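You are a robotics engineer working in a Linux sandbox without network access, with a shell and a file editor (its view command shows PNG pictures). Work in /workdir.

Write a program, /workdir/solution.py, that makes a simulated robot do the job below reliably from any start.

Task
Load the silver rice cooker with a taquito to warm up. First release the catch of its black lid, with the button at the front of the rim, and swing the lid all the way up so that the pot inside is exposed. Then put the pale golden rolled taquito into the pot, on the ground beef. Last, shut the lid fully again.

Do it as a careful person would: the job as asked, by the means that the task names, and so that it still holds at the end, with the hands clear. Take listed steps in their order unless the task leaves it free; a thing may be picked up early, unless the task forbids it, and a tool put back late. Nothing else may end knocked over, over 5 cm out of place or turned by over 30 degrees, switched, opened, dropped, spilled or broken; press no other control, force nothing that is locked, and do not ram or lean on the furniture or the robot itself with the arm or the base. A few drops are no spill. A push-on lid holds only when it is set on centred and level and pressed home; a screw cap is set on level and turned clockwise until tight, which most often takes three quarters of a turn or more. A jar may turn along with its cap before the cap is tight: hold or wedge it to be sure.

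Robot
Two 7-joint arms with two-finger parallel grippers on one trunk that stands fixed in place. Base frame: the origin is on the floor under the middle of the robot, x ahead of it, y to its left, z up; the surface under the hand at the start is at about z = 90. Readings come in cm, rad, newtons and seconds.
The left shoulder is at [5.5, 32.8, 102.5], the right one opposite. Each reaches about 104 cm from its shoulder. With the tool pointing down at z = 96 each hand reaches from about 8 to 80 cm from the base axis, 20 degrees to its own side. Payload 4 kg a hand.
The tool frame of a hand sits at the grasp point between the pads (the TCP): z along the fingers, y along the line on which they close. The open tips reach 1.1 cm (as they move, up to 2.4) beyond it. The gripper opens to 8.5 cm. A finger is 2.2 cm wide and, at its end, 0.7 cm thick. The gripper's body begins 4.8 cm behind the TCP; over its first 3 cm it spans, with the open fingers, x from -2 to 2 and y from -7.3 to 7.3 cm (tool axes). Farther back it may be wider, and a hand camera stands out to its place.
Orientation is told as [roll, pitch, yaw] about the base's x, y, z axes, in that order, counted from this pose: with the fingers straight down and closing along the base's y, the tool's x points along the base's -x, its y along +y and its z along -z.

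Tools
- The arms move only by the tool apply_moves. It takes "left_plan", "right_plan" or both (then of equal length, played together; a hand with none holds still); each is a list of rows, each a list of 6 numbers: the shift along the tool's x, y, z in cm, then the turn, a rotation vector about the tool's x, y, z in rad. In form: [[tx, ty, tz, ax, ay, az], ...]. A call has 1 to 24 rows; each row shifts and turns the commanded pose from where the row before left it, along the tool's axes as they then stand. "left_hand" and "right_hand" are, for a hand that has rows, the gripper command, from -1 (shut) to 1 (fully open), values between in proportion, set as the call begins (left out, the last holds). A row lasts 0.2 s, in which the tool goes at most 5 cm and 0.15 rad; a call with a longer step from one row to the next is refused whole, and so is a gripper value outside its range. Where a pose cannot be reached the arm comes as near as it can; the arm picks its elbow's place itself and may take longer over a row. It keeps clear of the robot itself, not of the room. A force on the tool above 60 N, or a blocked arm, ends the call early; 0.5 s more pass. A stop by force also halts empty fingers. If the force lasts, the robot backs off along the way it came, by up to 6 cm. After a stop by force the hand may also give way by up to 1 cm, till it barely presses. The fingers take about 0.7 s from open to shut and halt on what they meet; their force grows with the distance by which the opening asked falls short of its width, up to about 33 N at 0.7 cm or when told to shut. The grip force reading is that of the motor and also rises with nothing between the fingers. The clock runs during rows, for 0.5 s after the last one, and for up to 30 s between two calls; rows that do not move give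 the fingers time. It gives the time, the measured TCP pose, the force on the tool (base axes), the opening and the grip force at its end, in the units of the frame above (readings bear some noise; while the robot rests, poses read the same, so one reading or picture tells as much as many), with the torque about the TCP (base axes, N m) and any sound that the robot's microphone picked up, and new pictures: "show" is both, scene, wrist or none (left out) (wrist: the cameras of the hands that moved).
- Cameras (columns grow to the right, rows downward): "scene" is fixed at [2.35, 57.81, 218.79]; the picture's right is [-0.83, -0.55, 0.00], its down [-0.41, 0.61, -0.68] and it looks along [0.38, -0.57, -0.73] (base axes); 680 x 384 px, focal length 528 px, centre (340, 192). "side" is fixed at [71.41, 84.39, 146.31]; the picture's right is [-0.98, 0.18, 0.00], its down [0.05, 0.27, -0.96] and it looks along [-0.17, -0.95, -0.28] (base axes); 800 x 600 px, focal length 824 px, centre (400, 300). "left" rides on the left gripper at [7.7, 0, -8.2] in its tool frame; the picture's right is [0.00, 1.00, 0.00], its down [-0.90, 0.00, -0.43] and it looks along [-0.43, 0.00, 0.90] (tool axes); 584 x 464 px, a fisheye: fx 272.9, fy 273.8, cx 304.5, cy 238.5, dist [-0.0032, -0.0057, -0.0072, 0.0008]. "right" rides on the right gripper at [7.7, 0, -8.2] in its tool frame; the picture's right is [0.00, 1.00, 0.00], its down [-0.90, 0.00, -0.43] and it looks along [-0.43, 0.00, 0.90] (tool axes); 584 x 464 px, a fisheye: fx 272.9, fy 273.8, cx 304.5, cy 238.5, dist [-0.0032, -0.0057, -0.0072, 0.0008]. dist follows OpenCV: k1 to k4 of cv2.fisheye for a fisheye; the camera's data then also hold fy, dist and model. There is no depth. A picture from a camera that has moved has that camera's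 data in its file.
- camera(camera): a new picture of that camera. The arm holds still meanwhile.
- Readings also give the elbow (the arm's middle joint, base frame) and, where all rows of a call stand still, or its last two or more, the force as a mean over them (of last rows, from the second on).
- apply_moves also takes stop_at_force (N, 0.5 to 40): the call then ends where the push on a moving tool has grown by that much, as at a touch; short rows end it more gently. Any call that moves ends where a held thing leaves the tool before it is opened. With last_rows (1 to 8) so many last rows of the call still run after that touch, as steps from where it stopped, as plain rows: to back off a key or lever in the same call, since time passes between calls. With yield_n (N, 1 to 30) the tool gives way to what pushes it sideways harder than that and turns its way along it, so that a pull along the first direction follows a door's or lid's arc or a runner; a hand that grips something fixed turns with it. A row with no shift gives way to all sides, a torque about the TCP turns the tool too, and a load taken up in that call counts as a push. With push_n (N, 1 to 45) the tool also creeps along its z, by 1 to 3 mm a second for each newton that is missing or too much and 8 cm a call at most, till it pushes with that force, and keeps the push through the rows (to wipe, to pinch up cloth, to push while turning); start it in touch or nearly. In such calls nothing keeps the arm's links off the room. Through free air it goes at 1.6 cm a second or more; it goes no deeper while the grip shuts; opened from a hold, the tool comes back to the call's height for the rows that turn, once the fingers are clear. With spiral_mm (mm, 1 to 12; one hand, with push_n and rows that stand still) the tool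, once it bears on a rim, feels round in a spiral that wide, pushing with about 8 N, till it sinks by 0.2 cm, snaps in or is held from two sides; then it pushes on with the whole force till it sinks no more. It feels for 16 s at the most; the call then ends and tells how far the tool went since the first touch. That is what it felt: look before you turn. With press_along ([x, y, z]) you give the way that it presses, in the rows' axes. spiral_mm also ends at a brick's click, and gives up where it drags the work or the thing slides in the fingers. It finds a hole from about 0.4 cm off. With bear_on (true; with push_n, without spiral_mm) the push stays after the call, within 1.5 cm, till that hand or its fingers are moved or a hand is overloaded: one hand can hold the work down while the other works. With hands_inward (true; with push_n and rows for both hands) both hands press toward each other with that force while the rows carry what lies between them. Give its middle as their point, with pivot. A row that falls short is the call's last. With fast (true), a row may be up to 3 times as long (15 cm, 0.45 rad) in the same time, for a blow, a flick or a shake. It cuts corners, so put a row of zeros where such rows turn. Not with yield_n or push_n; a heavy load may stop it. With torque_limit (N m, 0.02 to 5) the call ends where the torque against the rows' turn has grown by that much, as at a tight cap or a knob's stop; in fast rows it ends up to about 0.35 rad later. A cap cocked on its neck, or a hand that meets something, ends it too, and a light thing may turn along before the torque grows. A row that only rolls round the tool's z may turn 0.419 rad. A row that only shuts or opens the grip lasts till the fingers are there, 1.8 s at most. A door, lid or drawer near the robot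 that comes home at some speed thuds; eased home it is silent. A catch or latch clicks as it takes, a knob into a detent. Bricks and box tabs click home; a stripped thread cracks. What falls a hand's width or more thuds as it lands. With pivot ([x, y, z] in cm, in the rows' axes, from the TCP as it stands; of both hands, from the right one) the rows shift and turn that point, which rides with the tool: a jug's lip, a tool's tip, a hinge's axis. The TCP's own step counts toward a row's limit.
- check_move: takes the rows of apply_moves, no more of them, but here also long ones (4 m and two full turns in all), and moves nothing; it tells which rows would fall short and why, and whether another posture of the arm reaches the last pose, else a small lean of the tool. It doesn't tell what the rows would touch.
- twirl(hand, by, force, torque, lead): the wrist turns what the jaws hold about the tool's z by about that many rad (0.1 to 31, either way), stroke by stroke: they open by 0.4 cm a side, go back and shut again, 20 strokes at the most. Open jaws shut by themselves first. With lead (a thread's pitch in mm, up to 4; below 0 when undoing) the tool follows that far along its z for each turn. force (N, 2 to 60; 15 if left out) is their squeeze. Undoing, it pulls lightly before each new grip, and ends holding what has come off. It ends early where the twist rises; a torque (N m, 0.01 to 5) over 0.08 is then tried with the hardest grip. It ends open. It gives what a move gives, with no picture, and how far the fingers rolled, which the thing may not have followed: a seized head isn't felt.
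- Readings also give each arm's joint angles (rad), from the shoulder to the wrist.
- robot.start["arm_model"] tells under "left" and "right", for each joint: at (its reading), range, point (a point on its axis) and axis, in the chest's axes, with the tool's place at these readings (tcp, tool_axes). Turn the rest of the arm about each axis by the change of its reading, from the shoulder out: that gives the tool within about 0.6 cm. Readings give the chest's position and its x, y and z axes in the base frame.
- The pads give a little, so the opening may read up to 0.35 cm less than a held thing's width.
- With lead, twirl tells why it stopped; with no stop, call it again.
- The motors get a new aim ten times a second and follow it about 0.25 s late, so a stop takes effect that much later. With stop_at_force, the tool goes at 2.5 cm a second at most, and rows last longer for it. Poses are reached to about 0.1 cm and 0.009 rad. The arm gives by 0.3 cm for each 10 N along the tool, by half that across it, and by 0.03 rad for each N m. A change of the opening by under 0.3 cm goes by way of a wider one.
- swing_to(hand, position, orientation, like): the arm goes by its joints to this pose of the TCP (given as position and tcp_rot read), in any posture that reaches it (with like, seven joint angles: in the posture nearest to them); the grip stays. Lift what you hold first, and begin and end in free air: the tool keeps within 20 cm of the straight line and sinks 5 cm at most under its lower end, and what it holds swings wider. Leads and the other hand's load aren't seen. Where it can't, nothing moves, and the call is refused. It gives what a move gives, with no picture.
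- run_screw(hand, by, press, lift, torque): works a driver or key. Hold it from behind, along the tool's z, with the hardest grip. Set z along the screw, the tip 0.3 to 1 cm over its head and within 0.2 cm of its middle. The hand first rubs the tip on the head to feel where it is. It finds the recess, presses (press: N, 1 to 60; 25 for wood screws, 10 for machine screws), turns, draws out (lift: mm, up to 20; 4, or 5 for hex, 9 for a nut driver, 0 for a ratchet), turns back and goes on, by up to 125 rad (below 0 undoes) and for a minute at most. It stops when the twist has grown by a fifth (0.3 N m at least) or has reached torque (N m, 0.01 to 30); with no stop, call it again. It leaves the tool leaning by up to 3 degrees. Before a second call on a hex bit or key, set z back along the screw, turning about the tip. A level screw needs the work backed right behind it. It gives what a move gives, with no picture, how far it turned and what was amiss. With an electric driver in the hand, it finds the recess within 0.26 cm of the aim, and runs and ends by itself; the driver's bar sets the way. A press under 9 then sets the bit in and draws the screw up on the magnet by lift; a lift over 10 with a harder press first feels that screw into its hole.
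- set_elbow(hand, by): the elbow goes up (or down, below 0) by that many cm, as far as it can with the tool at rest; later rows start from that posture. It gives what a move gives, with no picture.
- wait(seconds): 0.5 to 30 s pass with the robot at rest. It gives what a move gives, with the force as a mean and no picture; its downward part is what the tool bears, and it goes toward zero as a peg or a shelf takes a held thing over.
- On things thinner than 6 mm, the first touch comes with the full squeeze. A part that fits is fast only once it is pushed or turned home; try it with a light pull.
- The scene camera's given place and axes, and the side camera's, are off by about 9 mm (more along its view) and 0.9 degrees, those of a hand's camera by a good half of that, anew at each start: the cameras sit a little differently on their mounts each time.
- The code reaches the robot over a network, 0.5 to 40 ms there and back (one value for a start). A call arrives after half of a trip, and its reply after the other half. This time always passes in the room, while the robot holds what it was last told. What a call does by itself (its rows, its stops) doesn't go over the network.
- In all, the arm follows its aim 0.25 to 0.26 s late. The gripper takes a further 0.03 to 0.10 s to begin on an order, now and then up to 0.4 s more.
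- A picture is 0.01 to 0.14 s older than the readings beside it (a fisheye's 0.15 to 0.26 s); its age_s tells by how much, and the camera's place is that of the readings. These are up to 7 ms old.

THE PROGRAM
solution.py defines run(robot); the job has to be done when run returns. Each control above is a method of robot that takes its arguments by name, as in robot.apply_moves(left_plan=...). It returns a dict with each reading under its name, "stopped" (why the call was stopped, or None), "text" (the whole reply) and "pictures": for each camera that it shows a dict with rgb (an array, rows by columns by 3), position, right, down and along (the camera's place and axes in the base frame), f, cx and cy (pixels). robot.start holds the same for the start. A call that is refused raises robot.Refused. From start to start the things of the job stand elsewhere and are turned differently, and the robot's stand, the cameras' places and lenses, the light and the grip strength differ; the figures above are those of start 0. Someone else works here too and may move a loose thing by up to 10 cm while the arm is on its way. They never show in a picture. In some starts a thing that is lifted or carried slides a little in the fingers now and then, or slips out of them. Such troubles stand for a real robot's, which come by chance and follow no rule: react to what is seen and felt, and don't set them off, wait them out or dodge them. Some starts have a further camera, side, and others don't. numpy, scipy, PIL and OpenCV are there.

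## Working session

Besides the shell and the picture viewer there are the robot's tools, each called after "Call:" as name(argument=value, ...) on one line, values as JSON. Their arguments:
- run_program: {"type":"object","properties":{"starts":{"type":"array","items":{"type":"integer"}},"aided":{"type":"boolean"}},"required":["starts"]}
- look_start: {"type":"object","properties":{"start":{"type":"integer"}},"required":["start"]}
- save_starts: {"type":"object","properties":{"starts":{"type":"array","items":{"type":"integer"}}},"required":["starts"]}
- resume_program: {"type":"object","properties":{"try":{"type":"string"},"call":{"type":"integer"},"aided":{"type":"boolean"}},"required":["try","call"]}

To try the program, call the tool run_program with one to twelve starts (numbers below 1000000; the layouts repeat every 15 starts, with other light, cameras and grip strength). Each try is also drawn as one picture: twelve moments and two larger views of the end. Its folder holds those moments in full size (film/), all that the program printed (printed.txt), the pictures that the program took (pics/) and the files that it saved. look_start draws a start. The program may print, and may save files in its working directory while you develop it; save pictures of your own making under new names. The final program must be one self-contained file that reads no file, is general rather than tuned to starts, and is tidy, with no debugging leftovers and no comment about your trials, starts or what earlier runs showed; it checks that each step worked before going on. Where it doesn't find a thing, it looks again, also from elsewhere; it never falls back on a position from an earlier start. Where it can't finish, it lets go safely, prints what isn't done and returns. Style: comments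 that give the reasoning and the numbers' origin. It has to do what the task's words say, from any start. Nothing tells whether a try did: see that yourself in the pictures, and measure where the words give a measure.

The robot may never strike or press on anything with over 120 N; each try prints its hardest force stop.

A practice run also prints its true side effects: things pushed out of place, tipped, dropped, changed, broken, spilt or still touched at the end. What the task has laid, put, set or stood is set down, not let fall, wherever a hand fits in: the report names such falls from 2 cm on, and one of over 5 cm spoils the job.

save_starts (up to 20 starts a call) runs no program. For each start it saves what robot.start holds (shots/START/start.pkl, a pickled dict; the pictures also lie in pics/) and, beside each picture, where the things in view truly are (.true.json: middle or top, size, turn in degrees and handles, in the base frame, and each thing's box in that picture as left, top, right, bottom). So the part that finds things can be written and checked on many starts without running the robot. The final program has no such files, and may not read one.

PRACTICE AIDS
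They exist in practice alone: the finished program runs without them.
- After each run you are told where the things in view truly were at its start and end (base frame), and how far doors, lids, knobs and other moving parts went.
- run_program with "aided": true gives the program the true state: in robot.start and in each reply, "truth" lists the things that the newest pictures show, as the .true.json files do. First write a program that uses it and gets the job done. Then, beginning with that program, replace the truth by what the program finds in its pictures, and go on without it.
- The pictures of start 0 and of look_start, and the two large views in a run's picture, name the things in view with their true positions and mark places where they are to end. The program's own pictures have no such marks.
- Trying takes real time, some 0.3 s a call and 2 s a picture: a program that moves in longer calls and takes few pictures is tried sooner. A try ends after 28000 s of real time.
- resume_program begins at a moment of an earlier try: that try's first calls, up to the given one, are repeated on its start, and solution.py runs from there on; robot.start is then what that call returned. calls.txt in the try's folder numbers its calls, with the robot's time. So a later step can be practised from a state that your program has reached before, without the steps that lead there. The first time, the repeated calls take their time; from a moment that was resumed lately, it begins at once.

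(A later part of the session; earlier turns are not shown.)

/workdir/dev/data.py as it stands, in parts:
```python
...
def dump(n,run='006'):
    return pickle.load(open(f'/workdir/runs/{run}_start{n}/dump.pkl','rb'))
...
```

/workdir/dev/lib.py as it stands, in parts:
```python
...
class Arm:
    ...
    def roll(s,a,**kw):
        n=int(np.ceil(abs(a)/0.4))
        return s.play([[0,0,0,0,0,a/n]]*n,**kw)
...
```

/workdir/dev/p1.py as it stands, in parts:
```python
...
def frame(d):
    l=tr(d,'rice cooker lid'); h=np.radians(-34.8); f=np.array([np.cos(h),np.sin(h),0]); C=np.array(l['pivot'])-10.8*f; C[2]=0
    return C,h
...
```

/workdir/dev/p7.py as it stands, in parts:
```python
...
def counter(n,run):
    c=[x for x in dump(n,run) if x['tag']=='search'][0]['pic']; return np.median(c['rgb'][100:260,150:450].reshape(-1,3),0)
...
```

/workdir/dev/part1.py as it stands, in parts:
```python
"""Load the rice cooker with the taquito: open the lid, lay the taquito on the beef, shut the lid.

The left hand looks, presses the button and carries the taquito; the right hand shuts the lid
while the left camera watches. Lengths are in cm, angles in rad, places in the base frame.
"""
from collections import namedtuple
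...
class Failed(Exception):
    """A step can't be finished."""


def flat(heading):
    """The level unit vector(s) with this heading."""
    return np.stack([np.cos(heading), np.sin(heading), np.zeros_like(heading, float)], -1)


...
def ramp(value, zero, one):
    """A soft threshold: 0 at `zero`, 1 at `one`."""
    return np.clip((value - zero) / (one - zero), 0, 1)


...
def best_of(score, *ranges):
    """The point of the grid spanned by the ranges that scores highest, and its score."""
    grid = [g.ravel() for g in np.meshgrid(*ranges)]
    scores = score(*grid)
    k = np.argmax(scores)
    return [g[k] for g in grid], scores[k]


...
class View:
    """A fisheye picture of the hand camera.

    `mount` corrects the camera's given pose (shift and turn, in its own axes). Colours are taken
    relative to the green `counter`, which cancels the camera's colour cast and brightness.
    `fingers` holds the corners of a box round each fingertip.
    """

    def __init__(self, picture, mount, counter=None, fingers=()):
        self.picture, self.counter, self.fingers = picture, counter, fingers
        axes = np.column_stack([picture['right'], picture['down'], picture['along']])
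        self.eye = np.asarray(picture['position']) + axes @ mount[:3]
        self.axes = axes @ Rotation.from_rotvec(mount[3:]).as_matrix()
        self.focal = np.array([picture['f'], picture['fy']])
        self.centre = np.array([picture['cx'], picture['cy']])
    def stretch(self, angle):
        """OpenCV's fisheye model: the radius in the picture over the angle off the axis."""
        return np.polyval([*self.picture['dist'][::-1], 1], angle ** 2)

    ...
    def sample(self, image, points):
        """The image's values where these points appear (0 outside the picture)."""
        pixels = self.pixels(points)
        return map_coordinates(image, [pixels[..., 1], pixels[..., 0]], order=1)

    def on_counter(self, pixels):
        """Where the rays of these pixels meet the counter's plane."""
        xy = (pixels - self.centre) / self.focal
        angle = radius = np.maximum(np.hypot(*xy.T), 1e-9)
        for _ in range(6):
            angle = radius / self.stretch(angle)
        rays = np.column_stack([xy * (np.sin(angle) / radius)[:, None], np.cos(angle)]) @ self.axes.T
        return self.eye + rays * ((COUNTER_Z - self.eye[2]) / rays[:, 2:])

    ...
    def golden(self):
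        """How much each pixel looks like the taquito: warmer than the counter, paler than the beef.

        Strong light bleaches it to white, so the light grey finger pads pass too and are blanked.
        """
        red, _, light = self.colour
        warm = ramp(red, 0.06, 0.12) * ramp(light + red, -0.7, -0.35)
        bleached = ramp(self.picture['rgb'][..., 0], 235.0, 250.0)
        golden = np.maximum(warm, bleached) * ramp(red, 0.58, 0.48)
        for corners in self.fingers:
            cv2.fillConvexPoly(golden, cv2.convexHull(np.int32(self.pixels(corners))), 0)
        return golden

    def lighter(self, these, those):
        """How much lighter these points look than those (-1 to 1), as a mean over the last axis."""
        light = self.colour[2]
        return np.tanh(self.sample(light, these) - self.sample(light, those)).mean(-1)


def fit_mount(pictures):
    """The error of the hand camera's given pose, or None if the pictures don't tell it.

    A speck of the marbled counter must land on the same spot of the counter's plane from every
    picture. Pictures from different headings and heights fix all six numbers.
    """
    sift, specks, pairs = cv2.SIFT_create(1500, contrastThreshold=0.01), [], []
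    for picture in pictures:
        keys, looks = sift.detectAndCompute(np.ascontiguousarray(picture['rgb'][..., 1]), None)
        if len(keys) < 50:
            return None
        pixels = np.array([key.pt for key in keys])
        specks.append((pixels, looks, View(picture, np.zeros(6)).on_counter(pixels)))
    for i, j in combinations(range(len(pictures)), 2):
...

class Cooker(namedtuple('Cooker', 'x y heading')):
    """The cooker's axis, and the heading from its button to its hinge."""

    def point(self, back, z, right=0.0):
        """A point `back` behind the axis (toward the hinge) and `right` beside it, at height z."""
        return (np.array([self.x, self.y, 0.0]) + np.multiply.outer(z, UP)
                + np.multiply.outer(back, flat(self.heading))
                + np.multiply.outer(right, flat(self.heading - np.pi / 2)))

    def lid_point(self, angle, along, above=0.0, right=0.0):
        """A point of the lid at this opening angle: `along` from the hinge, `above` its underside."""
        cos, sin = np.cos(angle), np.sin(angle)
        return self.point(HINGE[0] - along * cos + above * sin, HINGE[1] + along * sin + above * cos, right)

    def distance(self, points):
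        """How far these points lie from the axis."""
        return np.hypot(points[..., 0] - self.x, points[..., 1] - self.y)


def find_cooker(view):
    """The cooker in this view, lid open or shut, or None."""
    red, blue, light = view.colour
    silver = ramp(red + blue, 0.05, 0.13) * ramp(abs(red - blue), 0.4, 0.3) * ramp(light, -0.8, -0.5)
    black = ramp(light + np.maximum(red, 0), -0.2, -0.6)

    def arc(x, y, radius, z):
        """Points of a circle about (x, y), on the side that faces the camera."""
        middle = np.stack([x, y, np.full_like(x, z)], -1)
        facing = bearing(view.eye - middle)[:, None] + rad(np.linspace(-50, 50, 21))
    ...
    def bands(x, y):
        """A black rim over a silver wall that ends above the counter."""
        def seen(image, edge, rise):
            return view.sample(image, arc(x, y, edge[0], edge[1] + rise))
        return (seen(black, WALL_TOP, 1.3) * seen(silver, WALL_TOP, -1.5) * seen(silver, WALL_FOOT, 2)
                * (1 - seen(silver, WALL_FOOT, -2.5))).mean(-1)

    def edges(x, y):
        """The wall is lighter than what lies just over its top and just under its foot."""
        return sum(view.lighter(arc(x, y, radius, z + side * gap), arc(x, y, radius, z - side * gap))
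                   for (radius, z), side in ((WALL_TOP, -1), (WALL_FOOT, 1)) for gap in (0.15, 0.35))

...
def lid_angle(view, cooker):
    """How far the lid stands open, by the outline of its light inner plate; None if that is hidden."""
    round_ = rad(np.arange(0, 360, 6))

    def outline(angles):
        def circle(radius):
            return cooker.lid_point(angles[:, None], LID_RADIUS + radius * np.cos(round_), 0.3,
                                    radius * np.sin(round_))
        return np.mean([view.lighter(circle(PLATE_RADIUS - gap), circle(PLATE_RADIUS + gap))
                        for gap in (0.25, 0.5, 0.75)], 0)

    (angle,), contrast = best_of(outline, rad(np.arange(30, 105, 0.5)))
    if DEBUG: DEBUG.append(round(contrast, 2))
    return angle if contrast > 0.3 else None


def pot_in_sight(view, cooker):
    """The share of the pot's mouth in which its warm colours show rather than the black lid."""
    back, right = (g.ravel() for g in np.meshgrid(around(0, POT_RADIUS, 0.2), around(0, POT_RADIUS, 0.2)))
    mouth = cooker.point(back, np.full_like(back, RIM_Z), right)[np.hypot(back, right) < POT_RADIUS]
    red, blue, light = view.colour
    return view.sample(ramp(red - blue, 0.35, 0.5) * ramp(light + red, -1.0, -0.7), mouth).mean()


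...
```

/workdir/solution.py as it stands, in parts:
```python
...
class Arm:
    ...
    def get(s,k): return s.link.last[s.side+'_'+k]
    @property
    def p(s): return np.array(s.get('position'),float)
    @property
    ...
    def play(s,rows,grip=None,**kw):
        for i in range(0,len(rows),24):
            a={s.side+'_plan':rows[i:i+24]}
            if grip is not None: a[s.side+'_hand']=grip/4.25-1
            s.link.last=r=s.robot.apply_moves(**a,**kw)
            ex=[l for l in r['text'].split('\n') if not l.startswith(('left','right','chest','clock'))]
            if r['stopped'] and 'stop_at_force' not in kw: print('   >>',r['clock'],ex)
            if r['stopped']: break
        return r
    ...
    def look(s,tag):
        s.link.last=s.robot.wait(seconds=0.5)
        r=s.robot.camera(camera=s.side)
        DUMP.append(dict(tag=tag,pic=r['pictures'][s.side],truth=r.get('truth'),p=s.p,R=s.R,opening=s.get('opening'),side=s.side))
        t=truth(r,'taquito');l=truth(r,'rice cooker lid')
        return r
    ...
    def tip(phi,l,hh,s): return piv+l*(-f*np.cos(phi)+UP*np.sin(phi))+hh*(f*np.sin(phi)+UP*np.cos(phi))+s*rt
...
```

```bash
cd /workdir/dev; cat > main.py <<'E'
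"""Load the rice cooker with the taquito: open the lid, lay the taquito on the beef, shut the lid.

The left hand looks, presses the button and carries the taquito; the right hand shuts the lid
while the left camera watches. Lengths are in cm, angles in rad, places in the base frame.
"""
from collections import namedtuple
from functools import cached_property
from itertools import combinations, product

import cv2
import numpy as np
from scipy.ndimage import map_coordinates
from scipy.optimize import least_squares
from scipy.spatial.transform import Rotation

rad = np.radians
UP = np.array([0.0, 0.0, 1.0])
COUNTER_Z = 90.0                        # given with the robot

# The cooker's shape, measured from pictures. Pairs are (distance from its axis, height).
WALL_FOOT = (10.55, COUNTER_Z + 1.2)    # lower edge of the silver wall
WALL_TOP = (10.9, COUNTER_Z + 12.9)     # where the black rim covers the wall
BUTTON = (11.55, COUNTER_Z + 12.8)      # middle of the release button's face
HINGE = (10.8, COUNTER_Z + 15.7)        # opposite the button
BUTTON_HALF = (2.05, 1.15)              # half its width and height
RIM_Z = COUNTER_Z + 16.3
BEEF_Z = COUNTER_Z + 12.3
POT_RADIUS = 8.7
LID_RADIUS = 10.9                       # also the way from the hinge to the lid's middle
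LID_THICKNESS = 4.4
PLATE_RADIUS = 9.35                     # the light plate and seal inside the black lid
LID_UP = rad(91)                        # the hinge's stop

TAQUITO_HALF = 5.8                      # it is a roll 11.6 long and 1.9 thick
TAQUITO_RADIUS = 0.95


class Failed(Exception):
    """A step can't be finished."""


class Slipped(Exception):
    """The taquito has left the fingers."""


def flat(heading):
    """The level unit vector(s) with this heading."""
    return np.stack([np.cos(heading), np.sin(heading), np.zeros_like(heading, float)], -1)


def bearing(vector):
    return np.arctan2(vector[..., 1], vector[..., 0])


def wrap(angle, period=2 * np.pi):
    return (angle + period / 2) % period - period / 2


def ramp(value, zero, one):
    """A soft threshold: 0 at `zero`, 1 at `one`."""
    return np.clip((value - zero) / (one - zero), 0, 1)


def around(middle, reach, step):
    return middle + np.arange(-reach, reach + step / 2, step)


def best_of(score, *ranges):
    """The point of the grid spanned by the ranges that scores highest, and its score."""
    grid = [g.ravel() for g in np.meshgrid(*ranges)]
    scores = score(*grid)
    k = np.argmax(scores)
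    return [g[k] for g in grid], scores[k]


def patch(middle, heading, along, across):
    """A level grid of points about `middle`, with these offsets along and across the heading."""
    along, across = (g.reshape(-1, 1) for g in np.meshgrid(along, across))
    return (middle[..., None, :] + along * flat(heading)[..., None, :]
            + across * flat(heading + np.pi / 2)[..., None, :])


# ------------------------------------------------------------------------------------ seeing

class View:
    """A fisheye picture of the hand camera.

    `mount` corrects the camera's given pose (shift and turn, in its own axes). Colours are taken
    relative to that of the green `counter`, which cancels the camera's cast and brightness.
    `fingers` holds the corners of a box round each fingertip.
    """

    def __init__(self, picture, mount, counter=None, fingers=()):
        self.picture, self.counter, self.fingers = picture, counter, fingers
        axes = np.column_stack([picture['right'], picture['down'], picture['along']])
        self.eye = np.asarray(picture['position']) + axes @ mount[:3]
        self.axes = axes @ Rotation.from_rotvec(mount[3:]).as_matrix()
        self.focal = np.array([picture['f'], picture['fy']])
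        self.centre = np.array([picture['cx'], picture['cy']])

    def stretch(self, angle):
        """OpenCV's fisheye model: the radius in the picture over the angle off the axis."""
        return np.polyval([*self.picture['dist'][::-1], 1], angle ** 2)

    def pixels(self, points):
        local = (points - self.eye) @ self.axes
        off = np.maximum(np.hypot(local[..., 0], local[..., 1]), 1e-9)
        angle = np.minimum(np.arctan2(off, local[..., 2]), np.pi / 2)
        scale = angle * self.stretch(angle) / off
        return self.centre + self.focal * local[..., :2] * scale[..., None]

    def on_counter(self, pixels):
        """Where the rays of these pixels meet the counter's plane."""
        xy = (pixels - self.centre) / self.focal
        angle = radius = np.maximum(np.hypot(*xy.T), 1e-9)
        for _ in range(6):
            angle = radius / self.stretch(angle)
        rays = np.column_stack([xy * (np.sin(angle) / radius)[:, None], np.cos(angle)]) @ self.axes.T
        return self.eye + rays * ((COUNTER_Z - self.eye[2]) / rays[:, 2:])

    def sample(self, image, points):
        """The image's values where these points appear (0 outside the picture)."""
        pixels = self.pixels(points)
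        return map_coordinates(image, [pixels[..., 1], pixels[..., 0]], order=1)

    @cached_property
    def colour(self):
        """Logs of red over green, of blue over green and of green; all are 0 on the counter.

        Measured (red, blue): the counter 0 +- 0.05 in each; grey things 0.1, 0.15; the taquito
        0.2 to 0.45, -0.1 to -0.45; the beef 0.6, -0.6. The 5 calms the grain in dark places.
        """
        r, g, b = np.log((self.picture['rgb'] + 5.0) / (self.counter + 5)).transpose(2, 0, 1)
        return r - g, b - g, g

    @cached_property
    def golden(self):
        """How much each pixel looks like the taquito: warmer than the counter, paler than the beef.

        Strong light bleaches it to white, so the light grey finger pads pass too and are blanked.
        """
        red, _, light = self.colour
        warm = ramp(red, 0.06, 0.12) * ramp(light + red, -0.7, -0.35)
        bleached = ramp(self.picture['rgb'][..., 0], 235.0, 250.0)
        golden = np.maximum(warm, bleached) * ramp(red, 0.58, 0.48)
        for corners in self.fingers:
            cv2.fillConvexPoly(golden, cv2.convexHull(np.int32(self.pixels(corners))), 0)
        return golden

    def lighter(self, these, those):
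        """How much lighter these points look than those (-1 to 1), as a mean over the last axis."""
        light = self.colour[2]
        return np.tanh(self.sample(light, these) - self.sample(light, those)).mean(-1)


def fit_mount(pictures):
    """The error of the hand camera's given pose, or None if the pictures don't tell it.

    A speck of the marbled counter must land on the same spot of the counter's plane from every
    picture. Pictures from different headings and heights fix all six numbers.
    """
    sift, specks, pairs = cv2.SIFT_create(1500, contrastThreshold=0.01), [], []
    for picture in pictures:
        keys, looks = sift.detectAndCompute(np.ascontiguousarray(picture['rgb'][..., 1]), None)
        if len(keys) >= 50:
            pixels = np.array([key.pt for key in keys])
            specks.append((picture, pixels, looks, View(picture, np.zeros(6)).on_counter(pixels)))
    for (one, pixels1, looks1, spots1), (two, pixels2, looks2, spots2) in combinations(specks, 2):
        # The given pose is good enough to rule out partners more than 6 cm away.
        near = (np.linalg.norm(spots1[:, None] - spots2, axis=2) < 6).astype(np.uint8)
        clear = [m[0] for m in cv2.BFMatcher().knnMatch(looks1, looks2, 2, mask=near)
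                 if len(m) == 2 and m[0].distance < 0.6 * m[1].distance]
        if len(clear) >= 30:
            pairs.append((one, pixels1[[m.queryIdx for m in clear]],
                          two, pixels2[[m.trainIdx for m in clear]]))
    if len(pairs) < 3:
        return None

    def misses(mount):
        return np.concatenate([View(one, mount).on_counter(a) - View(two, mount).on_counter(b)
                               for one, a, two, b in pairs])[:, :2].ravel()

    mount = np.zeros(6)
    for loss in ('soft_l1', 'cauchy'):  # specks on things above the counter are outliers
        mount = least_squares(misses, mount, loss=loss, f_scale=0.1, x_scale='jac').x
    # A pixel covers about 0.15 cm of the counter, and a right fit misses by less than that.
    return mount if np.median(abs(misses(mount))) < 0.1 else None


class Cooker(namedtuple('Cooker', 'x y heading')):
    """The cooker's axis, and the heading from its button to its hinge."""

    def point(self, back, z, right=0.0):
        """A point `back` behind the axis (toward the hinge) and `right` beside it, at height z."""
        return (np.array([self.x, self.y, 0.0]) + np.multiply.outer(z, UP)
                + np.multiply.outer(back, flat(self.heading))
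                + np.multiply.outer(right, flat(self.heading - np.pi / 2)))

    def lid_point(self, angle, along, above=0.0, right=0.0):
        """A point of the lid at this opening angle: `along` from the hinge, `above` its underside."""
        cos, sin = np.cos(angle), np.sin(angle)
        return self.point(HINGE[0] - along * cos + above * sin, HINGE[1] + along * sin + above * cos, right)

    def distance(self, points):
        """How far these points lie from the axis."""
        return np.hypot(points[..., 0] - self.x, points[..., 1] - self.y)

    def touches(self, points):
        """Whether any of these points is within 0.7 cm of the cooker's wall or of its raised lid."""
        distance, z = self.distance(points), points[..., 2]
        back = (points - self.point(0, 0)) @ flat(self.heading)
        wall = (z < RIM_Z + 0.7) & (distance > POT_RADIUS - 0.7) & (distance < BUTTON[0] + 0.7)
        lid = (back > HINGE[0] - 0.7) & (distance < 2 * LID_RADIUS) & (z < HINGE[1] + 2 * LID_RADIUS + 0.7)
        return (wall | lid).any()


def find_cooker(view):
    """The cooker in this view, lid open or shut, or None."""
    red, blue, light = view.colour
    silver = ramp(red + blue, 0.05, 0.13) * ramp(abs(red - blue), 0.4, 0.3) * ramp(light, -0.8, -0.5)
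    black = ramp(light + np.maximum(red, 0), -0.2, -0.6)

    def arc(x, y, edge, rise):
        """Points `rise` above an edge of a cooker at (x, y), on the side that faces the camera."""
        middle = np.stack([x, y, np.full_like(x, edge[1] + rise)], -1)
        facing = bearing(view.eye - middle)[:, None] + rad(np.linspace(-50, 50, 21))
        return middle[:, None] + edge[0] * flat(facing)

    def bands(x, y):
        """A black rim over a silver wall that ends above the counter."""
        return np.prod([view.sample(image, arc(x, y, edge, rise)) for image, edge, rise in (
            (black, WALL_TOP, 1.3), (silver, WALL_TOP, -1.5),
            (silver, WALL_FOOT, 2), (1 - silver, WALL_FOOT, -2.5))], 0).mean(-1)

    def edges(x, y):
        """The wall is lighter than what lies just over its top and just under its foot."""
        return sum(view.lighter(arc(x, y, edge, inward * gap), arc(x, y, edge, -inward * gap))
                   for edge, inward in ((WALL_TOP, -1), (WALL_FOOT, 1)) for gap in (0.15, 0.35))

    # The first grid covers the counter as far as the arms reach.
    (x, y), likeness = best_of(bands, np.arange(35.0, 100.0), np.arange(-45.0, 50.0))
    (x, y), _ = best_of(edges, around(x, 2.5, 0.2), around(y, 2.5, 0.2))
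    (x, y), _ = best_of(edges, around(x, 0.3, 0.05), around(y, 0.3, 0.05))

    def notch(headings):
        """The button's lower half is a black notch in the wall; the weakest of its edges counts."""
        def face(across, z):
            return patch(np.array([x, y, z]), headings, -BUTTON[0], across)
        half, foot = BUTTON_HALF[0], BUTTON[1] - BUTTON_HALF[1]
        gaps, across = np.array([0.15, 0.3, 0.45]), [-1.2, 0, 1.2]
        sides = [view.lighter(face(s * (half + gaps), foot + 0.5), face(s * (half - gaps), foot + 0.5))
                 for s in (-1, 1)]
        return np.min([*sides, view.lighter(face(across, foot - 0.6), face(across, foot + 0.6))], 0)

    away = bearing(np.array([x, y, 0]) - view.eye)
    (heading,), contrast = best_of(notch, around(away, rad(60), rad(0.2)))
    # Black on silver is a contrast of about 0.8, and most of the arc should show the bands.
    return Cooker(x, y, heading) if likeness > 0.3 and contrast > 0.5 else None


def lid_angle(view, cooker):
    """How far the lid stands open, by the outline of its light inner plate; None if that is hidden."""
    turn = rad(np.arange(0, 360, 6))

    def outline(angles):
        def circle(radius):
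            along, right = LID_RADIUS + radius * np.cos(turn), radius * np.sin(turn)
            return cooker.lid_point(angles[:, None], along, 0.3, right)
        return np.mean([view.lighter(circle(PLATE_RADIUS - gap), circle(PLATE_RADIUS + gap))
                        for gap in (0.25, 0.5, 0.75)], 0)

    (angle,), contrast = best_of(outline, rad(np.arange(30, 105, 0.5)))
    return angle if contrast > 0.3 else None


def pot_in_sight(view, cooker):
    """The share of the pot's mouth in which its warm colours show rather than the black lid."""
    offsets = around(0, POT_RADIUS, 0.2)
    mouth = patch(cooker.point(0, RIM_Z), 0.0, offsets, offsets)
    red, blue, light = view.colour
    warm = ramp(red - blue, 0.35, 0.5) * ramp(light + red, -1.0, -0.7)
    return view.sample(warm, mouth[cooker.distance(mouth) < POT_RADIUS]).mean()


class Taquito(namedtuple('Taquito', 'middle heading score')):
    """Where the taquito lies, and how well it was recognised (1 if clear on all sides)."""

    @property
    def on_beef(self):
        return self.middle[2] > BEEF_Z

    @property
    def ends(self):
        return patch(self.middle, self.heading, [-TAQUITO_HALF, TAQUITO_HALF], 0)


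def find_taquito(view, cooker, near, reach):
    """The taquito within `reach` of `near` and at that height (on the counter or the beef), or None.

    It is a golden bar of the right size with bare counter, or darker beef, all round it.
    """
    red, blue, light = view.colour
    spots = patch(np.asarray(near, float), 0.0, around(0, reach, 0.6), around(0, reach, 0.6))
    if near[2] > BEEF_Z:
        golden, bright = view.golden * ramp(light, -0.6, -0.1), light
        ground = 1 - golden
        spots = spots[cooker.distance(spots) < POT_RADIUS]
    else:
        golden, bright = view.golden, light + red
        ground = ramp(np.hypot(red, 0.6 * blue), 0.15, 0.09) * ramp(light, -1.5, -1.1) * (1 - golden)
        # Leave out what the cooker hides: its wall mirrors the room in light stripes.
        sight = spots + np.linspace(0, 0.5, 20)[:, None, None] * (view.eye - spots)
        spots = spots[~((cooker.distance(sight) < WALL_TOP[0]) & (sight[..., 2] < RIM_Z)).any(0)]
    spots = spots[view.sample(golden, spots) > 0.5]
    if not len(spots):
        return None

    def likeness(k, headings):
        def share(image, along, across):
            return view.sample(image, patch(spots[k], headings, along, across)).mean(-1)
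        # Seen at a slant, the roll's outline is up to 1.3 cm larger than the roll. A side or an
        # end that touches something else only halves the score.
        spine, side, end = np.linspace(-5.2, 5.2, 11), TAQUITO_RADIUS + 1.4, TAQUITO_HALF + 2
        borders = [share(ground, spine, s * side) for s in (-1, 1)]
        borders += [share(ground, s * end, [-0.6, 0, 0.6]) for s in (-1, 1)]
        brighter = share(bright, spine, 0) - share(bright, spine, [-side, side])
        return (ramp(share(golden, spine, 0), 0.5, 1) * ramp(brighter, 0.05, 0.2)
                * np.prod(0.5 + 0.5 * np.array(borders), 0))

    (k, heading), score = best_of(likeness, np.arange(len(spots)), rad(np.arange(0, 180, 6)))
    if score < 0.43:
        return None
    middle = spots[k]
    for _ in range(3):                  # settle on the centroid and long axis of the golden patch
        points = patch(middle, heading, around(0, TAQUITO_HALF + 1.5, 0.1), around(0, 1.8, 0.1))
        weights = view.sample(golden, points) ** 2
        middle = weights @ points / weights.sum()
        spread, axes = np.linalg.eigh(np.cov(points[:, :2].T, aweights=weights))
        heading = bearing(axes[:, 1])
    width, length = np.sqrt(12 * spread)    # the variance of a bar is its size squared over 12
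    return Taquito(middle, heading, score) if width < 3.2 and length > 10.5 else None


def front_end(view, middle, heading):
    """How far ahead of `middle` the held taquito ends, seen against the counter."""
    ahead = np.arange(1.5, 13, 0.1)
    golden = view.sample(view.golden, patch(middle, heading, ahead, 0))
    return ahead[np.argmax(np.cumsum(golden - 0.5))]


# ------------------------------------------------------------------------------------ moving

FINGERS_DOWN = np.diag([-1.0, 1.0, -1.0])   # the tool's axes at orientation [0, 0, 0]
FULL_OPENING = 8.5
TIP = 2.4                                   # the shut fingertips reach this far beyond the TCP
# The hand's outermost points in the tool's axes: fingertips, knuckles, camera, the bracket
# opposite it, and the wrist.
HAND_POINTS = np.array([*product((-1.1, 1.1), (-3.3, 3.3), (TIP,)),
                        *product((-2, 2), (-6.5, 0, 6.5), (-4.8, -7.8)),
                        *product((9.5,), (-2, 2), (-6.5, -10)),
                        *product((-5.6,), (-3, 3), (-8.3, -12.4)),
                        *product((-6, 6), (-6, 6), (-20, -31))])


class Pose(namedtuple('Pose', 'position heading tilt')):
    """The TCP's place, with the fingers tilted from straight down toward a heading, camera on top."""

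    @property
    def axes(self):
        ahead, cos, sin = flat(self.heading), np.cos(self.tilt), np.sin(self.tilt)
        x, z = cos * ahead + sin * UP, sin * ahead - cos * UP
        return np.column_stack([x, np.cross(z, x), z])

    def shifted(self, ahead=0.0, up=0.0, along_fingers=0.0):
        shift = ahead * flat(self.heading) + up * UP + along_fingers * self.axes[:, 2]
        return self._replace(position=self.position + shift)

    def carry(self, points):
        """Points given in the tool's axes, in the base frame."""
        return self.position + np.asarray(points) @ self.axes.T


def path(way, step, turn):
    """The poses along straight lines through `way`, at most `step` and `turn` apart."""
    poses = [way[0]]
    for a, b in zip(way, way[1:]):
        rows = max(np.linalg.norm(b.position - a.position) / step,
                   np.hypot(b.heading - a.heading, b.tilt - a.tilt) / turn)
        poses += [Pose(*(u + share * (v - u) for u, v in zip(a, b)))
                  for share in np.linspace(0, 1, int(rows) + 2)[1:]]
    return poses


def rows_along(poses, axes):
    """The rows of apply_moves that lead through these poses, for a tool that now has these axes."""
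    rows = []
    for a, b in zip(poses, poses[1:]):
        turn = Rotation.from_matrix(axes.T @ b.axes).as_rotvec()
        rows.append(np.concatenate([axes.T @ (b.position - a.position), turn]).tolist())
        axes = b.axes
    return rows


class Arm:
    """One arm, moved by poses. While it is `loaded`, a move that loses the load raises Slipped."""

    def __init__(self, robot, side):
        self.robot, self.side, self.loaded = robot, side, False
        self.read(robot.start, 0.0)

    def read(self, reply, last_heading):
        """Take over a reply's readings; headings count on past half a turn, as the wrist does."""
        self.opening = reply[f'{self.side}_opening']
        self.axes = Rotation.from_euler('xyz', reply[f'{self.side}_tcp_rot']).as_matrix() @ FINGERS_DOWN
        heading = last_heading + wrap(bearing(self.axes[:, 1]) - np.pi / 2 - last_heading)
        tilt = np.arctan2(self.axes[:, 2] @ flat(heading), -self.axes[2, 2])
        self.pose = Pose(np.array(reply[f'{self.side}_position'], float), heading, tilt)

    def holds_taquito(self):
        """The pads give, so the opening may read 0.35 cm less than the roll is thick."""
        return -0.45 < self.opening - 2 * TAQUITO_RADIUS < 0.7

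    def play(self, rows, opening=None, touch=None):
        """Run the rows; True if a touch of `touch` newtons ended them."""
        extras = {} if touch is None else {'stop_at_force': touch}
        if opening is not None:
            extras[f'{self.side}_hand'] = 2 * opening / FULL_OPENING - 1
        for k in range(0, len(rows), 24):
            reply = self.robot.apply_moves(**{f'{self.side}_plan': rows[k:k + 24]}, **extras)
            self.read(reply, self.pose.heading)
            if reply['stopped'] and self.loaded:
                self.settle()           # empty fingers need a moment to close on nothing
            if self.loaded and not self.holds_taquito():
                self.loaded = False
                raise Slipped
            if reply['stopped'] and touch is None:
                raise Failed(f"the {self.side} arm was stopped: {reply['stopped']}")
            if reply['stopped']:
                return True
        return False

    def go(self, *way, opening=None, step=4.0):
        """Go through these poses. Small errors add up over a long way, so mend what is left."""
        for _ in range(3):
            self.play(rows_along(path([self.pose, *way], step, 0.13), self.axes), opening)
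            miss = np.linalg.norm(self.pose.position - way[-1].position)
            turn = Rotation.from_matrix(self.axes.T @ way[-1].axes).magnitude()
            if miss < 0.4 and turn < 0.03:
                return
            way, opening = way[-1:], None
        if miss > 1 or turn > 0.1:
            raise Failed(f"the {self.side} hand can't reach {way[-1].position.round()}")

    def feel(self, *way, touch, step=0.25):
        """Go slowly through these poses till the push grows by `touch` newtons; True if it did."""
        return self.play(rows_along(path([self.pose, *way], step, 0.13), self.axes), touch=touch)

    def grip(self, opening):
        """The fingers take 0.7 s and may begin 0.5 s late: five rows and the 0.5 s after them do."""
        self.play([[0] * 6] * 5, opening)

    def settle(self):
        self.read(self.robot.wait(seconds=0.5), self.pose.heading)

    def swing(self, pose, like):
        """Go by the joints, into the posture nearest to the joint angles `like`."""
        orientation = Rotation.from_matrix(pose.axes @ FINGERS_DOWN).as_euler('xyz').tolist()
        reply = self.robot.swing_to(hand=self.side, position=pose.position.tolist(),
                                    orientation=orientation, like=like)
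        self.read(reply, pose.heading)
        if reply['stopped']:
            raise Failed(f"the {self.side} arm was stopped: {reply['stopped']}")

    def can_follow(self, way):
        rows = rows_along(path([self.pose, *way], 15, 0.6), self.axes)
        return len(rows) <= 24 and REACH_TEST(self.robot.check_move(**{f'{self.side}_plan': rows}))


# ------------------------------------------------------------------------------------ the job

def lookout(x, y, height, heading, tilt):
    return Pose(np.array([x, y, COUNTER_Z + height], float), rad(heading), rad(tilt))


SHOULDER = np.array([5.5, 32.8, 102.5])     # the left one, given with the robot
ELBOW_UP = [0, 0, 0, 1.3, 0, 1.84, 0]       # fingers down, every roll joint in mid-range
# Places to look from, near the robot and higher than the shut cooker. Their headings, tilts and
# heights differ, as fit_mount needs. The survey ends facing the back of the counter.
SURVEY = [lookout(42, 18, 24, 20, 20), lookout(42, 10, 24, -80, 20),
          lookout(40, 22, 32, -80, 40), lookout(48, 20, 32, -22, 55)]
# The first of these sees the counter in front of the robot past the fingers; the others fill in.
LOOKOUTS = [lookout(40, 22, 32, -80, 40), lookout(40, 5, 32, -20, 25), lookout(42, 12, 28, 25, 35),
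            lookout(46, -12, 28, -40, 30), lookout(34, 24, 34, -40, 50)]

# The taquito lies level along the hand's heading, so it is laid at the tilt it was picked with.
# With less tilt the arm runs out of reach over the pot; with more the hand comes down on the rim.
CARRY_TILT = rad(38)
GRIP_DEPTH = 1.7        # its axis under the TCP when the fingertips just clear what it lies on
GRIP_AHEAD = 0.7        # its middle ahead of the TCP: the middle of the tilted pads at that depth
GRIP_OPENING = 1.2      # 0.7 under its thickness gives the full squeeze, and tells if it is gone
OVER_RIM_Z = RIM_Z + 1.7 + TAQUITO_RADIUS + GRIP_DEPTH     # 1.7 to spare, in case it slides down


class Job:
    def __init__(self, robot):
        self.robot, self.left, self.right = robot, Arm(robot, 'left'), Arm(robot, 'right')
        self.mount = self.counter = self.cooker = None
        self.picked_at = None           # the hand's pose where it last took the taquito
        self.maybe_in_pot = False

    def picture(self):
        """A fisheye picture is up to 0.26 s old and the arm as late, so let it come to rest first."""
        self.left.settle()
        return self.robot.camera(camera='left')['pictures']['left']

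    def look(self):
        picture, half = self.picture(), self.left.opening / 2
        boxes = [product((-1.3, 1.3), (s * (half - 0.15), s * (half + 1)), (-3, TIP)) for s in (-1, 1)]
        return View(picture, self.mount, self.counter, [self.left.pose.carry(list(b)) for b in boxes])

    def look_from(self, pose):
        self.left.go(pose, opening=FULL_OPENING)
        return self.look()

    def survey(self):
        """Bring both arms into a known posture, calibrate the left camera and find the cooker."""
        self.right.swing(lookout(36.3, -32.9, 32, 0, 0), ELBOW_UP)
        self.left.swing(lookout(36.3, 32.9, 32, 0, 0), ELBOW_UP)
        pictures = []
        for pose in SURVEY + LOOKOUTS:
            self.left.go(pose, opening=FULL_OPENING)
            pictures.append(self.picture())
            if len(pictures) >= len(SURVEY):
                self.mount = fit_mount(pictures)
                if self.mount is not None:
                    break
        else:
            raise Failed("the hand camera can't be calibrated on the counter")
        # The counter fills most of the middle of these pictures, above the fingers.
        self.counter = np.median([picture['rgb'][120:260, 200:400] for picture in pictures], (0, 1, 2))
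        self.seek_cooker(self.look())

    def seek_cooker(self, view):
        """Find the cooker in this view, or else from the lookouts; True if this view did."""
        self.cooker = find_cooker(view)
        if self.cooker:
            return True
        for pose in SURVEY[-1:] + LOOKOUTS:
            self.cooker = find_cooker(self.look_from(pose))
            if self.cooker:
                return False
        raise Failed('the rice cooker is not to be seen')

    def face_cooker(self, back):
        """Look at the cooker and its whole lid from `back` in front of its axis; refresh its place."""
        for _ in range(3):
            before = self.cooker
            view = self.look_from(Pose(before.point(-back, RIM_Z + 7), before.heading, rad(80)))
            if self.seek_cooker(view) and before.distance(self.cooker.point(0, 0)) < 3:
                return view
        raise Failed("the rice cooker can't be made out from the front")

    # ---- opening

    def open_lid(self):
        # The button gives at about 3 N; from about 25 N on the cooker would tip.
        for force in (7, 10, 13, None):
            view = self.face_cooker(25)
            angle = lid_angle(view, self.cooker)
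            if angle and angle > LID_UP - rad(7) and pot_in_sight(view, self.cooker) > 0.2:
                return
            if force is None:
                raise Failed("the lid doesn't stand fully open")
            if angle:
                self.raise_lid(angle)
            else:
                self.press_button(force)

    def press_button(self, force):
        """Press with the shut fingertips; the lid's spring then swings it up."""
        # At this tilt the hand clears the counter, and the tips' upper edge, 1 cm up, leads.
        on_it = Pose(self.cooker.point(-BUTTON[0], BUTTON[1] - 1), self.cooker.heading, rad(70))
        on_it = on_it.shifted(along_fingers=-TIP)
        self.left.go(on_it.shifted(ahead=-2), opening=0)
        self.left.feel(on_it.shifted(ahead=1), touch=force, step=0.3)
        self.left.go(on_it.shifted(ahead=-6))

    def raise_lid(self, angle):
        """Push a lid that has stuck on its way up to the hinge's stop, near its edge and lightly."""
        way = [Pose(self.cooker.lid_point(a, 2 * LID_RADIUS - 3), self.cooker.heading, rad(85))
               .shifted(along_fingers=-TIP) for a in np.linspace(angle - rad(12), LID_UP + rad(2), 8)]
        self.left.go(way[0].shifted(ahead=-10), way[0], opening=0)
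        self.left.feel(*way[1:], touch=4, step=0.5)
        self.left.go(self.left.pose.shifted(ahead=-12))

    # ---- loading

    def load(self):
        for attempt in range(8):
            try:
                taquito = self.seek_taquito(attempt)
                # One that has slipped into the pot is taken up and laid properly, if the hand fits.
                if taquito.on_beef and self.well_in_pot(taquito) and not self.plan_grasp(taquito):
                    return
                ahead = self.pick(taquito)
                if ahead is not None and not taquito.on_beef:
                    ahead = self.carry_to_pot()
                if ahead is None:
                    continue
                self.lay(ahead)
                taquito = self.look_in_pot()
                if taquito and self.well_in_pot(taquito):
                    return
            except Slipped:
                print('The taquito slipped out of the fingers; looking for it.')
                self.left.go(self.left.pose.shifted(up=max(0, OVER_RIM_Z - self.left.pose.position[2])))
        raise Failed("the taquito couldn't be laid in the pot")

    def well_in_pot(self, taquito):
        return self.cooker.distance(taquito.ends).max() < POT_RADIUS + 0.3

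    def look_in_pot(self):
        """From here the camera looks straight into the pot, and the fingers stay over its front rim."""
        view = self.look_from(Pose(self.cooker.point(-10, RIM_Z + 7), self.cooker.heading, rad(45)))
        return find_taquito(view, self.cooker, self.cooker.point(0, BEEF_Z + TAQUITO_RADIUS), POT_RADIUS)

    def seek_taquito(self, attempt):
        """The first clear sighting, or else the best; each attempt begins at another lookout."""
        taquito = self.look_in_pot() if self.maybe_in_pot else None
        if taquito:
            return taquito
        self.maybe_in_pot, sightings = False, []
        for k in range(len(LOOKOUTS)):
            view = self.look_from(LOOKOUTS[(attempt + k) % len(LOOKOUTS)])
            # 45 cm round this spot is all the counter that the arm reaches.
            taquito = find_taquito(view, self.cooker, (55, 0, COUNTER_Z + TAQUITO_RADIUS), 45)
            if taquito and taquito.score > 0.8:
                return taquito
            sightings += [taquito] if taquito else []
        if not sightings:
            raise Failed('the taquito is not to be seen')
        return max(sightings, key=lambda seen: seen.score)

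    def plan_grasp(self, taquito):
        """A grasp that the arm reaches and that keeps the hand off the cooker, or None.

        The hand points along the taquito, best away from the shoulder. If need be it stands askew
        by up to 20 degrees: the closing fingers then turn the taquito into line.
        """
        # In the pot the hand has to come from the front, between the cooker's neighbours.
        best = self.cooker.heading if taquito.on_beef else bearing(taquito.middle - SHOULDER)
        most = rad(35) if taquito.on_beef else np.pi
        options = [(wrap(taquito.heading - best, np.pi) + flip + askew, askew)
                   for flip in (0, -np.pi, np.pi) for askew in rad([0, -10, 10, -20, 20])]
        for turn, _ in sorted(options, key=lambda option: abs(option[0]) + 4 * abs(option[1])):
            grasp = Pose(taquito.middle, best + turn, CARRY_TILT).shifted(-GRIP_AHEAD, GRIP_DEPTH)
            way = [grasp.shifted(up=6 if taquito.on_beef else 10), grasp]
            swept = np.array([pose.carry(HAND_POINTS) for pose in path([self.left.pose, *way], 1, 0.1)])
            if abs(turn) <= most and not self.cooker.touches(swept) and self.left.can_follow(way):
                return grasp
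        return None

    def pick(self, taquito):
        """Take the taquito up; how far its middle is ahead of the TCP, or None if it was missed."""
        left, grasp = self.left, self.plan_grasp(taquito)
        if grasp is None:
            raise Failed('the taquito lies where the hand cannot take it')
        # Someone may move it meanwhile, so look twice on the way down. From 2 cm back the camera
        # sees the near end past the hand. An opening of 5 leaves 1.5 cm at either side.
        for height in () if taquito.on_beef else (10, 3.5):
            left.go(grasp.shifted(-2, height), opening=5)
            seen = find_taquito(self.look(), self.cooker, taquito.middle, 4)
            turned = seen and wrap(seen.heading - taquito.heading, np.pi)
            if not seen or np.linalg.norm(seen.middle - taquito.middle) > 2.5 or abs(turned) > rad(12):
                left.go(grasp.shifted(-2, 10))
                return None
            grasp = Pose(seen.middle, grasp.heading + turned, CARRY_TILT).shifted(-GRIP_AHEAD, GRIP_DEPTH)
            taquito = seen
        # Feel for the surface, so that the pads reach as far under the roll's middle as they can.
        left.go(*[grasp.shifted(up=6)] * bool(taquito.on_beef), grasp.shifted(up=1.2), opening=5)
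        left.feel(grasp.shifted(up=-1.2), touch=1.5 if taquito.on_beef else 3, step=0.2)
        if left.pose.position[2] < grasp.position[2] + 0.7:     # else a finger stands on something
            left.go(left.pose.shifted(up=0.3))                  # the tips come forward as they close
            left.grip(GRIP_OPENING)
        if not left.holds_taquito():
            left.grip(5)
            left.go(left.pose.shifted(up=8))
            return None
        left.loaded, self.picked_at = True, left.pose
        left.go(left.pose.shifted(up=1.5 if taquito.on_beef else 6))
        return GRIP_AHEAD

    def carry_to_pot(self):
        """Carry it over the rim; how far its middle is ahead of the TCP, or None if it was put back."""
        left = self.left
        for _ in range(3):
            # Stop 28 cm short of the axis and 30 degrees to the right of the front. There the
            # taquito shows against bare counter, with the cooker beside it.
            before = self.cooker
            left.go(Pose(before.point(-24, OVER_RIM_Z, 14), before.heading, CARRY_TILT))
            view = self.look()
            held = left.pose.shifted(up=-GRIP_DEPTH)
            ahead = front_end(view, held.position, held.heading) - TAQUITO_HALF
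            self.cooker = find_cooker(view) or before
            # It has 2.9 cm to spare at either end in the pot. One that has swung in the fingers
            # also seems longer or shorter.
            if abs(ahead - GRIP_AHEAD) > 1.5:
                break
            if before.distance(self.cooker.point(0, 0)) < 3:
                self.maybe_in_pot = True
                left.go(Pose(self.cooker.point(-ahead - 1.8, OVER_RIM_Z), self.cooker.heading, CARRY_TILT),
                        self.over_beef(ahead))
                return ahead
        self.put_back()
        return None

    def over_beef(self, ahead):
        """The pose that holds the taquito in the middle of the pot, 2 cm over the beef."""
        z = BEEF_Z + 2 + TAQUITO_RADIUS + GRIP_DEPTH
        return Pose(self.cooker.point(-ahead, z), self.cooker.heading, CARRY_TILT)

    def lay(self, ahead):
        """Lower the taquito till the beef bears it, let go and draw out the way the hand came."""
        over = self.over_beef(ahead)
        if np.linalg.norm(self.left.pose.position - over.position) > 0.5:
            self.left.go(over)
        for _ in range(2):              # so light a touch can be noise, if it comes too early
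            self.left.feel(over.shifted(up=-3.2), touch=1.5, step=0.2)
            if self.left.pose.position[2] < over.position[2] - 1.3:
                break
        self.let_go()
        self.left.go(over.shifted(-1.3, 3.5))

    def let_go(self):
        self.left.loaded = False
        self.left.grip(3.6)             # 0.8 cm a side frees it without stirring the beef

    def put_back(self):
        """Set the taquito down where it was taken."""
        self.left.go(self.picked_at.shifted(up=6), self.picked_at.shifted(up=3))
        self.left.feel(self.picked_at.shifted(up=-0.2), touch=3, step=0.2)
        self.let_go()
        self.left.go(self.picked_at.shifted(up=8))

    # ---- shutting

    def shut_lid(self):
        # The catch takes at under 8 N. If it hasn't, the spring opens the lid again.
        for force in (8, 12, 16, None):
            view = self.face_cooker(32)
            if lid_angle(view, self.cooker) is None and pot_in_sight(view, self.cooker) < 0.008:
                return                  # a slit of 9 degrees would show 2 to 3 % of the pot
            if force is None:
                raise Failed("the lid doesn't stay shut")
            self.swing_lid_down(force)

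    def swing_lid_down(self, force):
        """Reach behind the lid from the right with shut fingers, lead it down and press it home."""
        right, cooker = self.right, self.cooker

        def tips_at(angle, above, beside, tilt):
            # 16.5 from the hinge is on the dome, between the handle and the front edge.
            pose = Pose(cooker.lid_point(angle, 16.5, above, beside), cooker.heading + rad(80), tilt)
            return pose.shifted(along_fingers=-TIP)

        # Level fingers pass under the wall cupboard; they tilt down as the lid comes down.
        level, behind = rad(87), LID_THICKNESS + 1.6
        arc = [tips_at(rad(a), LID_THICKNESS, 5.5, rad(60 + 0.3 * a)) for a in range(80, 0, -10)]
        right.grip(0)
        # These joint angles keep the elbow in front of the trunk, away from the wall.
        right.swing(tips_at(LID_UP, -10, 14, level), like=[0.4, 0.5, 0.7, 1.8, -2.1, 1.3, 2.1])
        right.go(tips_at(LID_UP, behind, 13, level))
        blocked = (right.feel(tips_at(LID_UP, behind, 5.5, level), touch=6, step=2)
                   or right.feel(*arc, touch=15, step=1.5))
        if not blocked:                 # 10 degrees are 2.9 cm at the fingertips
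            right.feel(right.pose.shifted(up=-4), touch=force)
        right.go(right.pose.shifted(up=3), right.pose.shifted(up=5, along_fingers=-14))

    def give_up(self):
        """Leave the taquito on something and draw both hands back the way their fingers point."""
        for step in (self.put_down, lambda: self.draw_back(self.left), lambda: self.draw_back(self.right)):
            try:
                step()
            except (Failed, Slipped, self.robot.Refused) as trouble:
                print('While letting go:', trouble or 'the taquito slipped out')

    def put_down(self):
        if self.left.loaded and self.cooker.distance(self.left.pose.position) < POT_RADIUS:
            self.lay(GRIP_AHEAD)
        elif self.left.loaded:
            self.put_back()

    @staticmethod
    def draw_back(arm):
        arm.feel(arm.pose.shifted(along_fingers=-8), touch=10, step=2)


def run(robot):
    job = Job(robot)
    steps = [('find the rice cooker', job.survey), ('open the lid', job.open_lid),
             ('lay the taquito on the beef', job.load), ('shut the lid', job.shut_lid)]
    for k, (_, step) in enumerate(steps):
        try:
            step()
        except (Failed, robot.Refused) as trouble:
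            job.give_up()
            print(f"Gave up: {trouble}. Not done: {', '.join(name for name, _ in steps[k:])}.")
            return
    print('Done: the taquito lies on the beef and the lid is shut.')
E
cat > wrap.py <<'E'


# ===== development wrapper (not part of the final program) =====
import pickle as _pk, traceback as _tb
_LOG=[];_DUMP=[];_J=[]
def _log(*a): _LOG.append(' '.join(str(np.round(x,2)) if isinstance(x,(float,np.ndarray)) else str(x) for x in a))
class _Spy:
    def __init__(s,r): s._r=r; s.start=r.start; s.Refused=r.Refused; s.truth=None
    def __getattr__(s,k):
        f=getattr(s._r,k)
        def g(**kw):
            r=f(**kw)
            if k=='camera':
                L=_J[0].left; _DUMP.append(dict(tag=str(len(_DUMP)),pic=r['pictures']['left'],truth=r.get('truth'),p=L.pose.position,R=L.axes,opening=L.opening))
                t=[x for x in r.get('truth') or [] if x['name']=='taquito']
                _log('pic',len(_DUMP)-1,L.pose.position,np.degrees(L.pose.heading),*([t[0]['centre'],t[0]['yaw']] if t else []))
            elif k=='check_move': _log('check',{a:b for a,b in r.items() if a!='pictures'})
            else:
                ex=[l for l in r['text'].split('\n') if not l.startswith(('left','right','chest','clock'))]
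                sd='right' if 'right_plan' in kw else 'left'
                if ex or r['stopped']: _log('  ',k,r['clock'],r[sd+'_position'],r[sd+'_wrist_force'],r[sd+'_opening'],r['stopped'],[e for e in ex if 'stopped' not in e])
            return r
        return g
def _trace(name):
    f=globals()[name]
    def g(*a,**k):
        r=f(*a,**k); _log(' ',name,*(r if isinstance(r,tuple) else [r])); return r
    globals()[name]=g
for _n in('fit_mount','find_cooker','lid_angle','pot_in_sight','find_taquito','front_end'): _trace(_n)
_init=Job.__init__
def _i(s,r): _init(s,r); _J[:]=[s]
Job.__init__=_i
_run=run
def run(robot):
    try: _run(_Spy(robot))
    finally:
        open('log.txt','w').write('\n'.join(_LOG)+'\n'); _pk.dump(dict(views=_DUMP,mount=_J[0].mount,counter=_J[0].counter),open('dump.pkl','wb'))
E
(cat main.py; echo "def REACH_TEST(r): return True"; cat wrap.py) > ../solution.py; python -m pyflakes ../solution.py; python -c "
import sys; sys.path.insert(0,'..'); import solution"
```

```text
python3.13: No module named pyflakes
```

Call:
run_program(starts=[3], aided=true)

```text
start 3: the program ran to its end; ended at 16 s after 5 calls; force stops 0; side effects: none; picture: runs/008_start3/film.png
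truly, at the start (base frame, cm): rice cooker lid middle [72.6, 6.7, 108.1], turned to 1.2 degrees (shut 0.0, open 91.0); taquito middle [43.0, 17.0, 90.9], turned 68.0 degrees; black air fryer plug middle [49.0, -53.8, 106.2], turned -180.0 degrees; cooking spoon middle [60.5, -26.5, 91.5], turned 68.0 degrees; small bowl middle [52.0, 54.5, 92.0], turned -90.0 degrees; lid release button middle [63.5, 13.0, 102.8], slid to -0.0 (shut 0.0, open 0.4); potato wedge bag middle [65.8, 32.1, 92.0]; black air fryer heat dial middle [86.1, -31.8, 114.9], turned to 0.0 degrees (shut 0.0, open 240.0); black air fryer timer dial middle [86.1, -41.8, 114.9], turned to 0.0 degrees (shut 0.0, open 240.0); cook button middle [66.0, -2.1, 96.3], slid to -0.0 (shut 0.0, open 0.2); warm button middle [69.3, -3.7, 96.3], slid to -0.0 (shut 0.0, open 0.2); black air fryer cord middle [78.6, -53.2, 91.7]; taco shell middle [55.2, 67.3, 93.2], turned 4.0 degrees
truly, at the end (base frame, cm): rice cooker lid middle [72.6, 6.7, 108.1], turned to 1.2 degrees (shut 0.0, open 91.0); taquito middle [43.0, 17.0, 90.9], turned 68.0 degrees; black air fryer plug middle [49.0, -53.8, 106.2], turned -180.0 degrees; cooking spoon middle [60.5, -26.5, 91.5], turned 68.0 degrees; lid release button middle [63.5, 13.0, 102.8], slid to -0.0 (shut 0.0, open 0.4); small bowl middle [52.0, 54.5, 92.0], turned -90.0 degrees; potato wedge bag middle [65.8, 32.1, 92.0]
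truly, parts that move: rice cooker lid turns from 0 (shut) to 91 (open) degrees: 1.2 at the start, 1.2 to 1.2 on the way, 1.2 at the end; lid release button slides from 0 (shut) to 4 (open) mm: -0 at the start, -0 to -0 on the way, -0 at the end; black air fryer heat dial turns from 0 (shut) to 240 (open) degrees: 0 at the start, 0 to 0 on the way, 0 at the end; black air fryer timer dial turns from 0 (shut) to 240 (open) degrees: 0 at the start, 0 to 0 on the way, 0 at the end; cook button slides from 0 (shut) to 2 (open) mm: -0 at the start, -0 to -0 on the way, -0 at the end; warm button slides from 0 (shut) to 2 (open) mm: -0 at the start, -0 to -0 on the way, -0 at the end
While letting go: row 1 steps farther than a row can; nothing moved
While letting go: row 1 steps farther than a row can; nothing moved
Gave up: row 1 steps farther than a row can; nothing moved. Not done: find the rice cooker, open the lid, lay the taquito on the beef, shut the lid.
```

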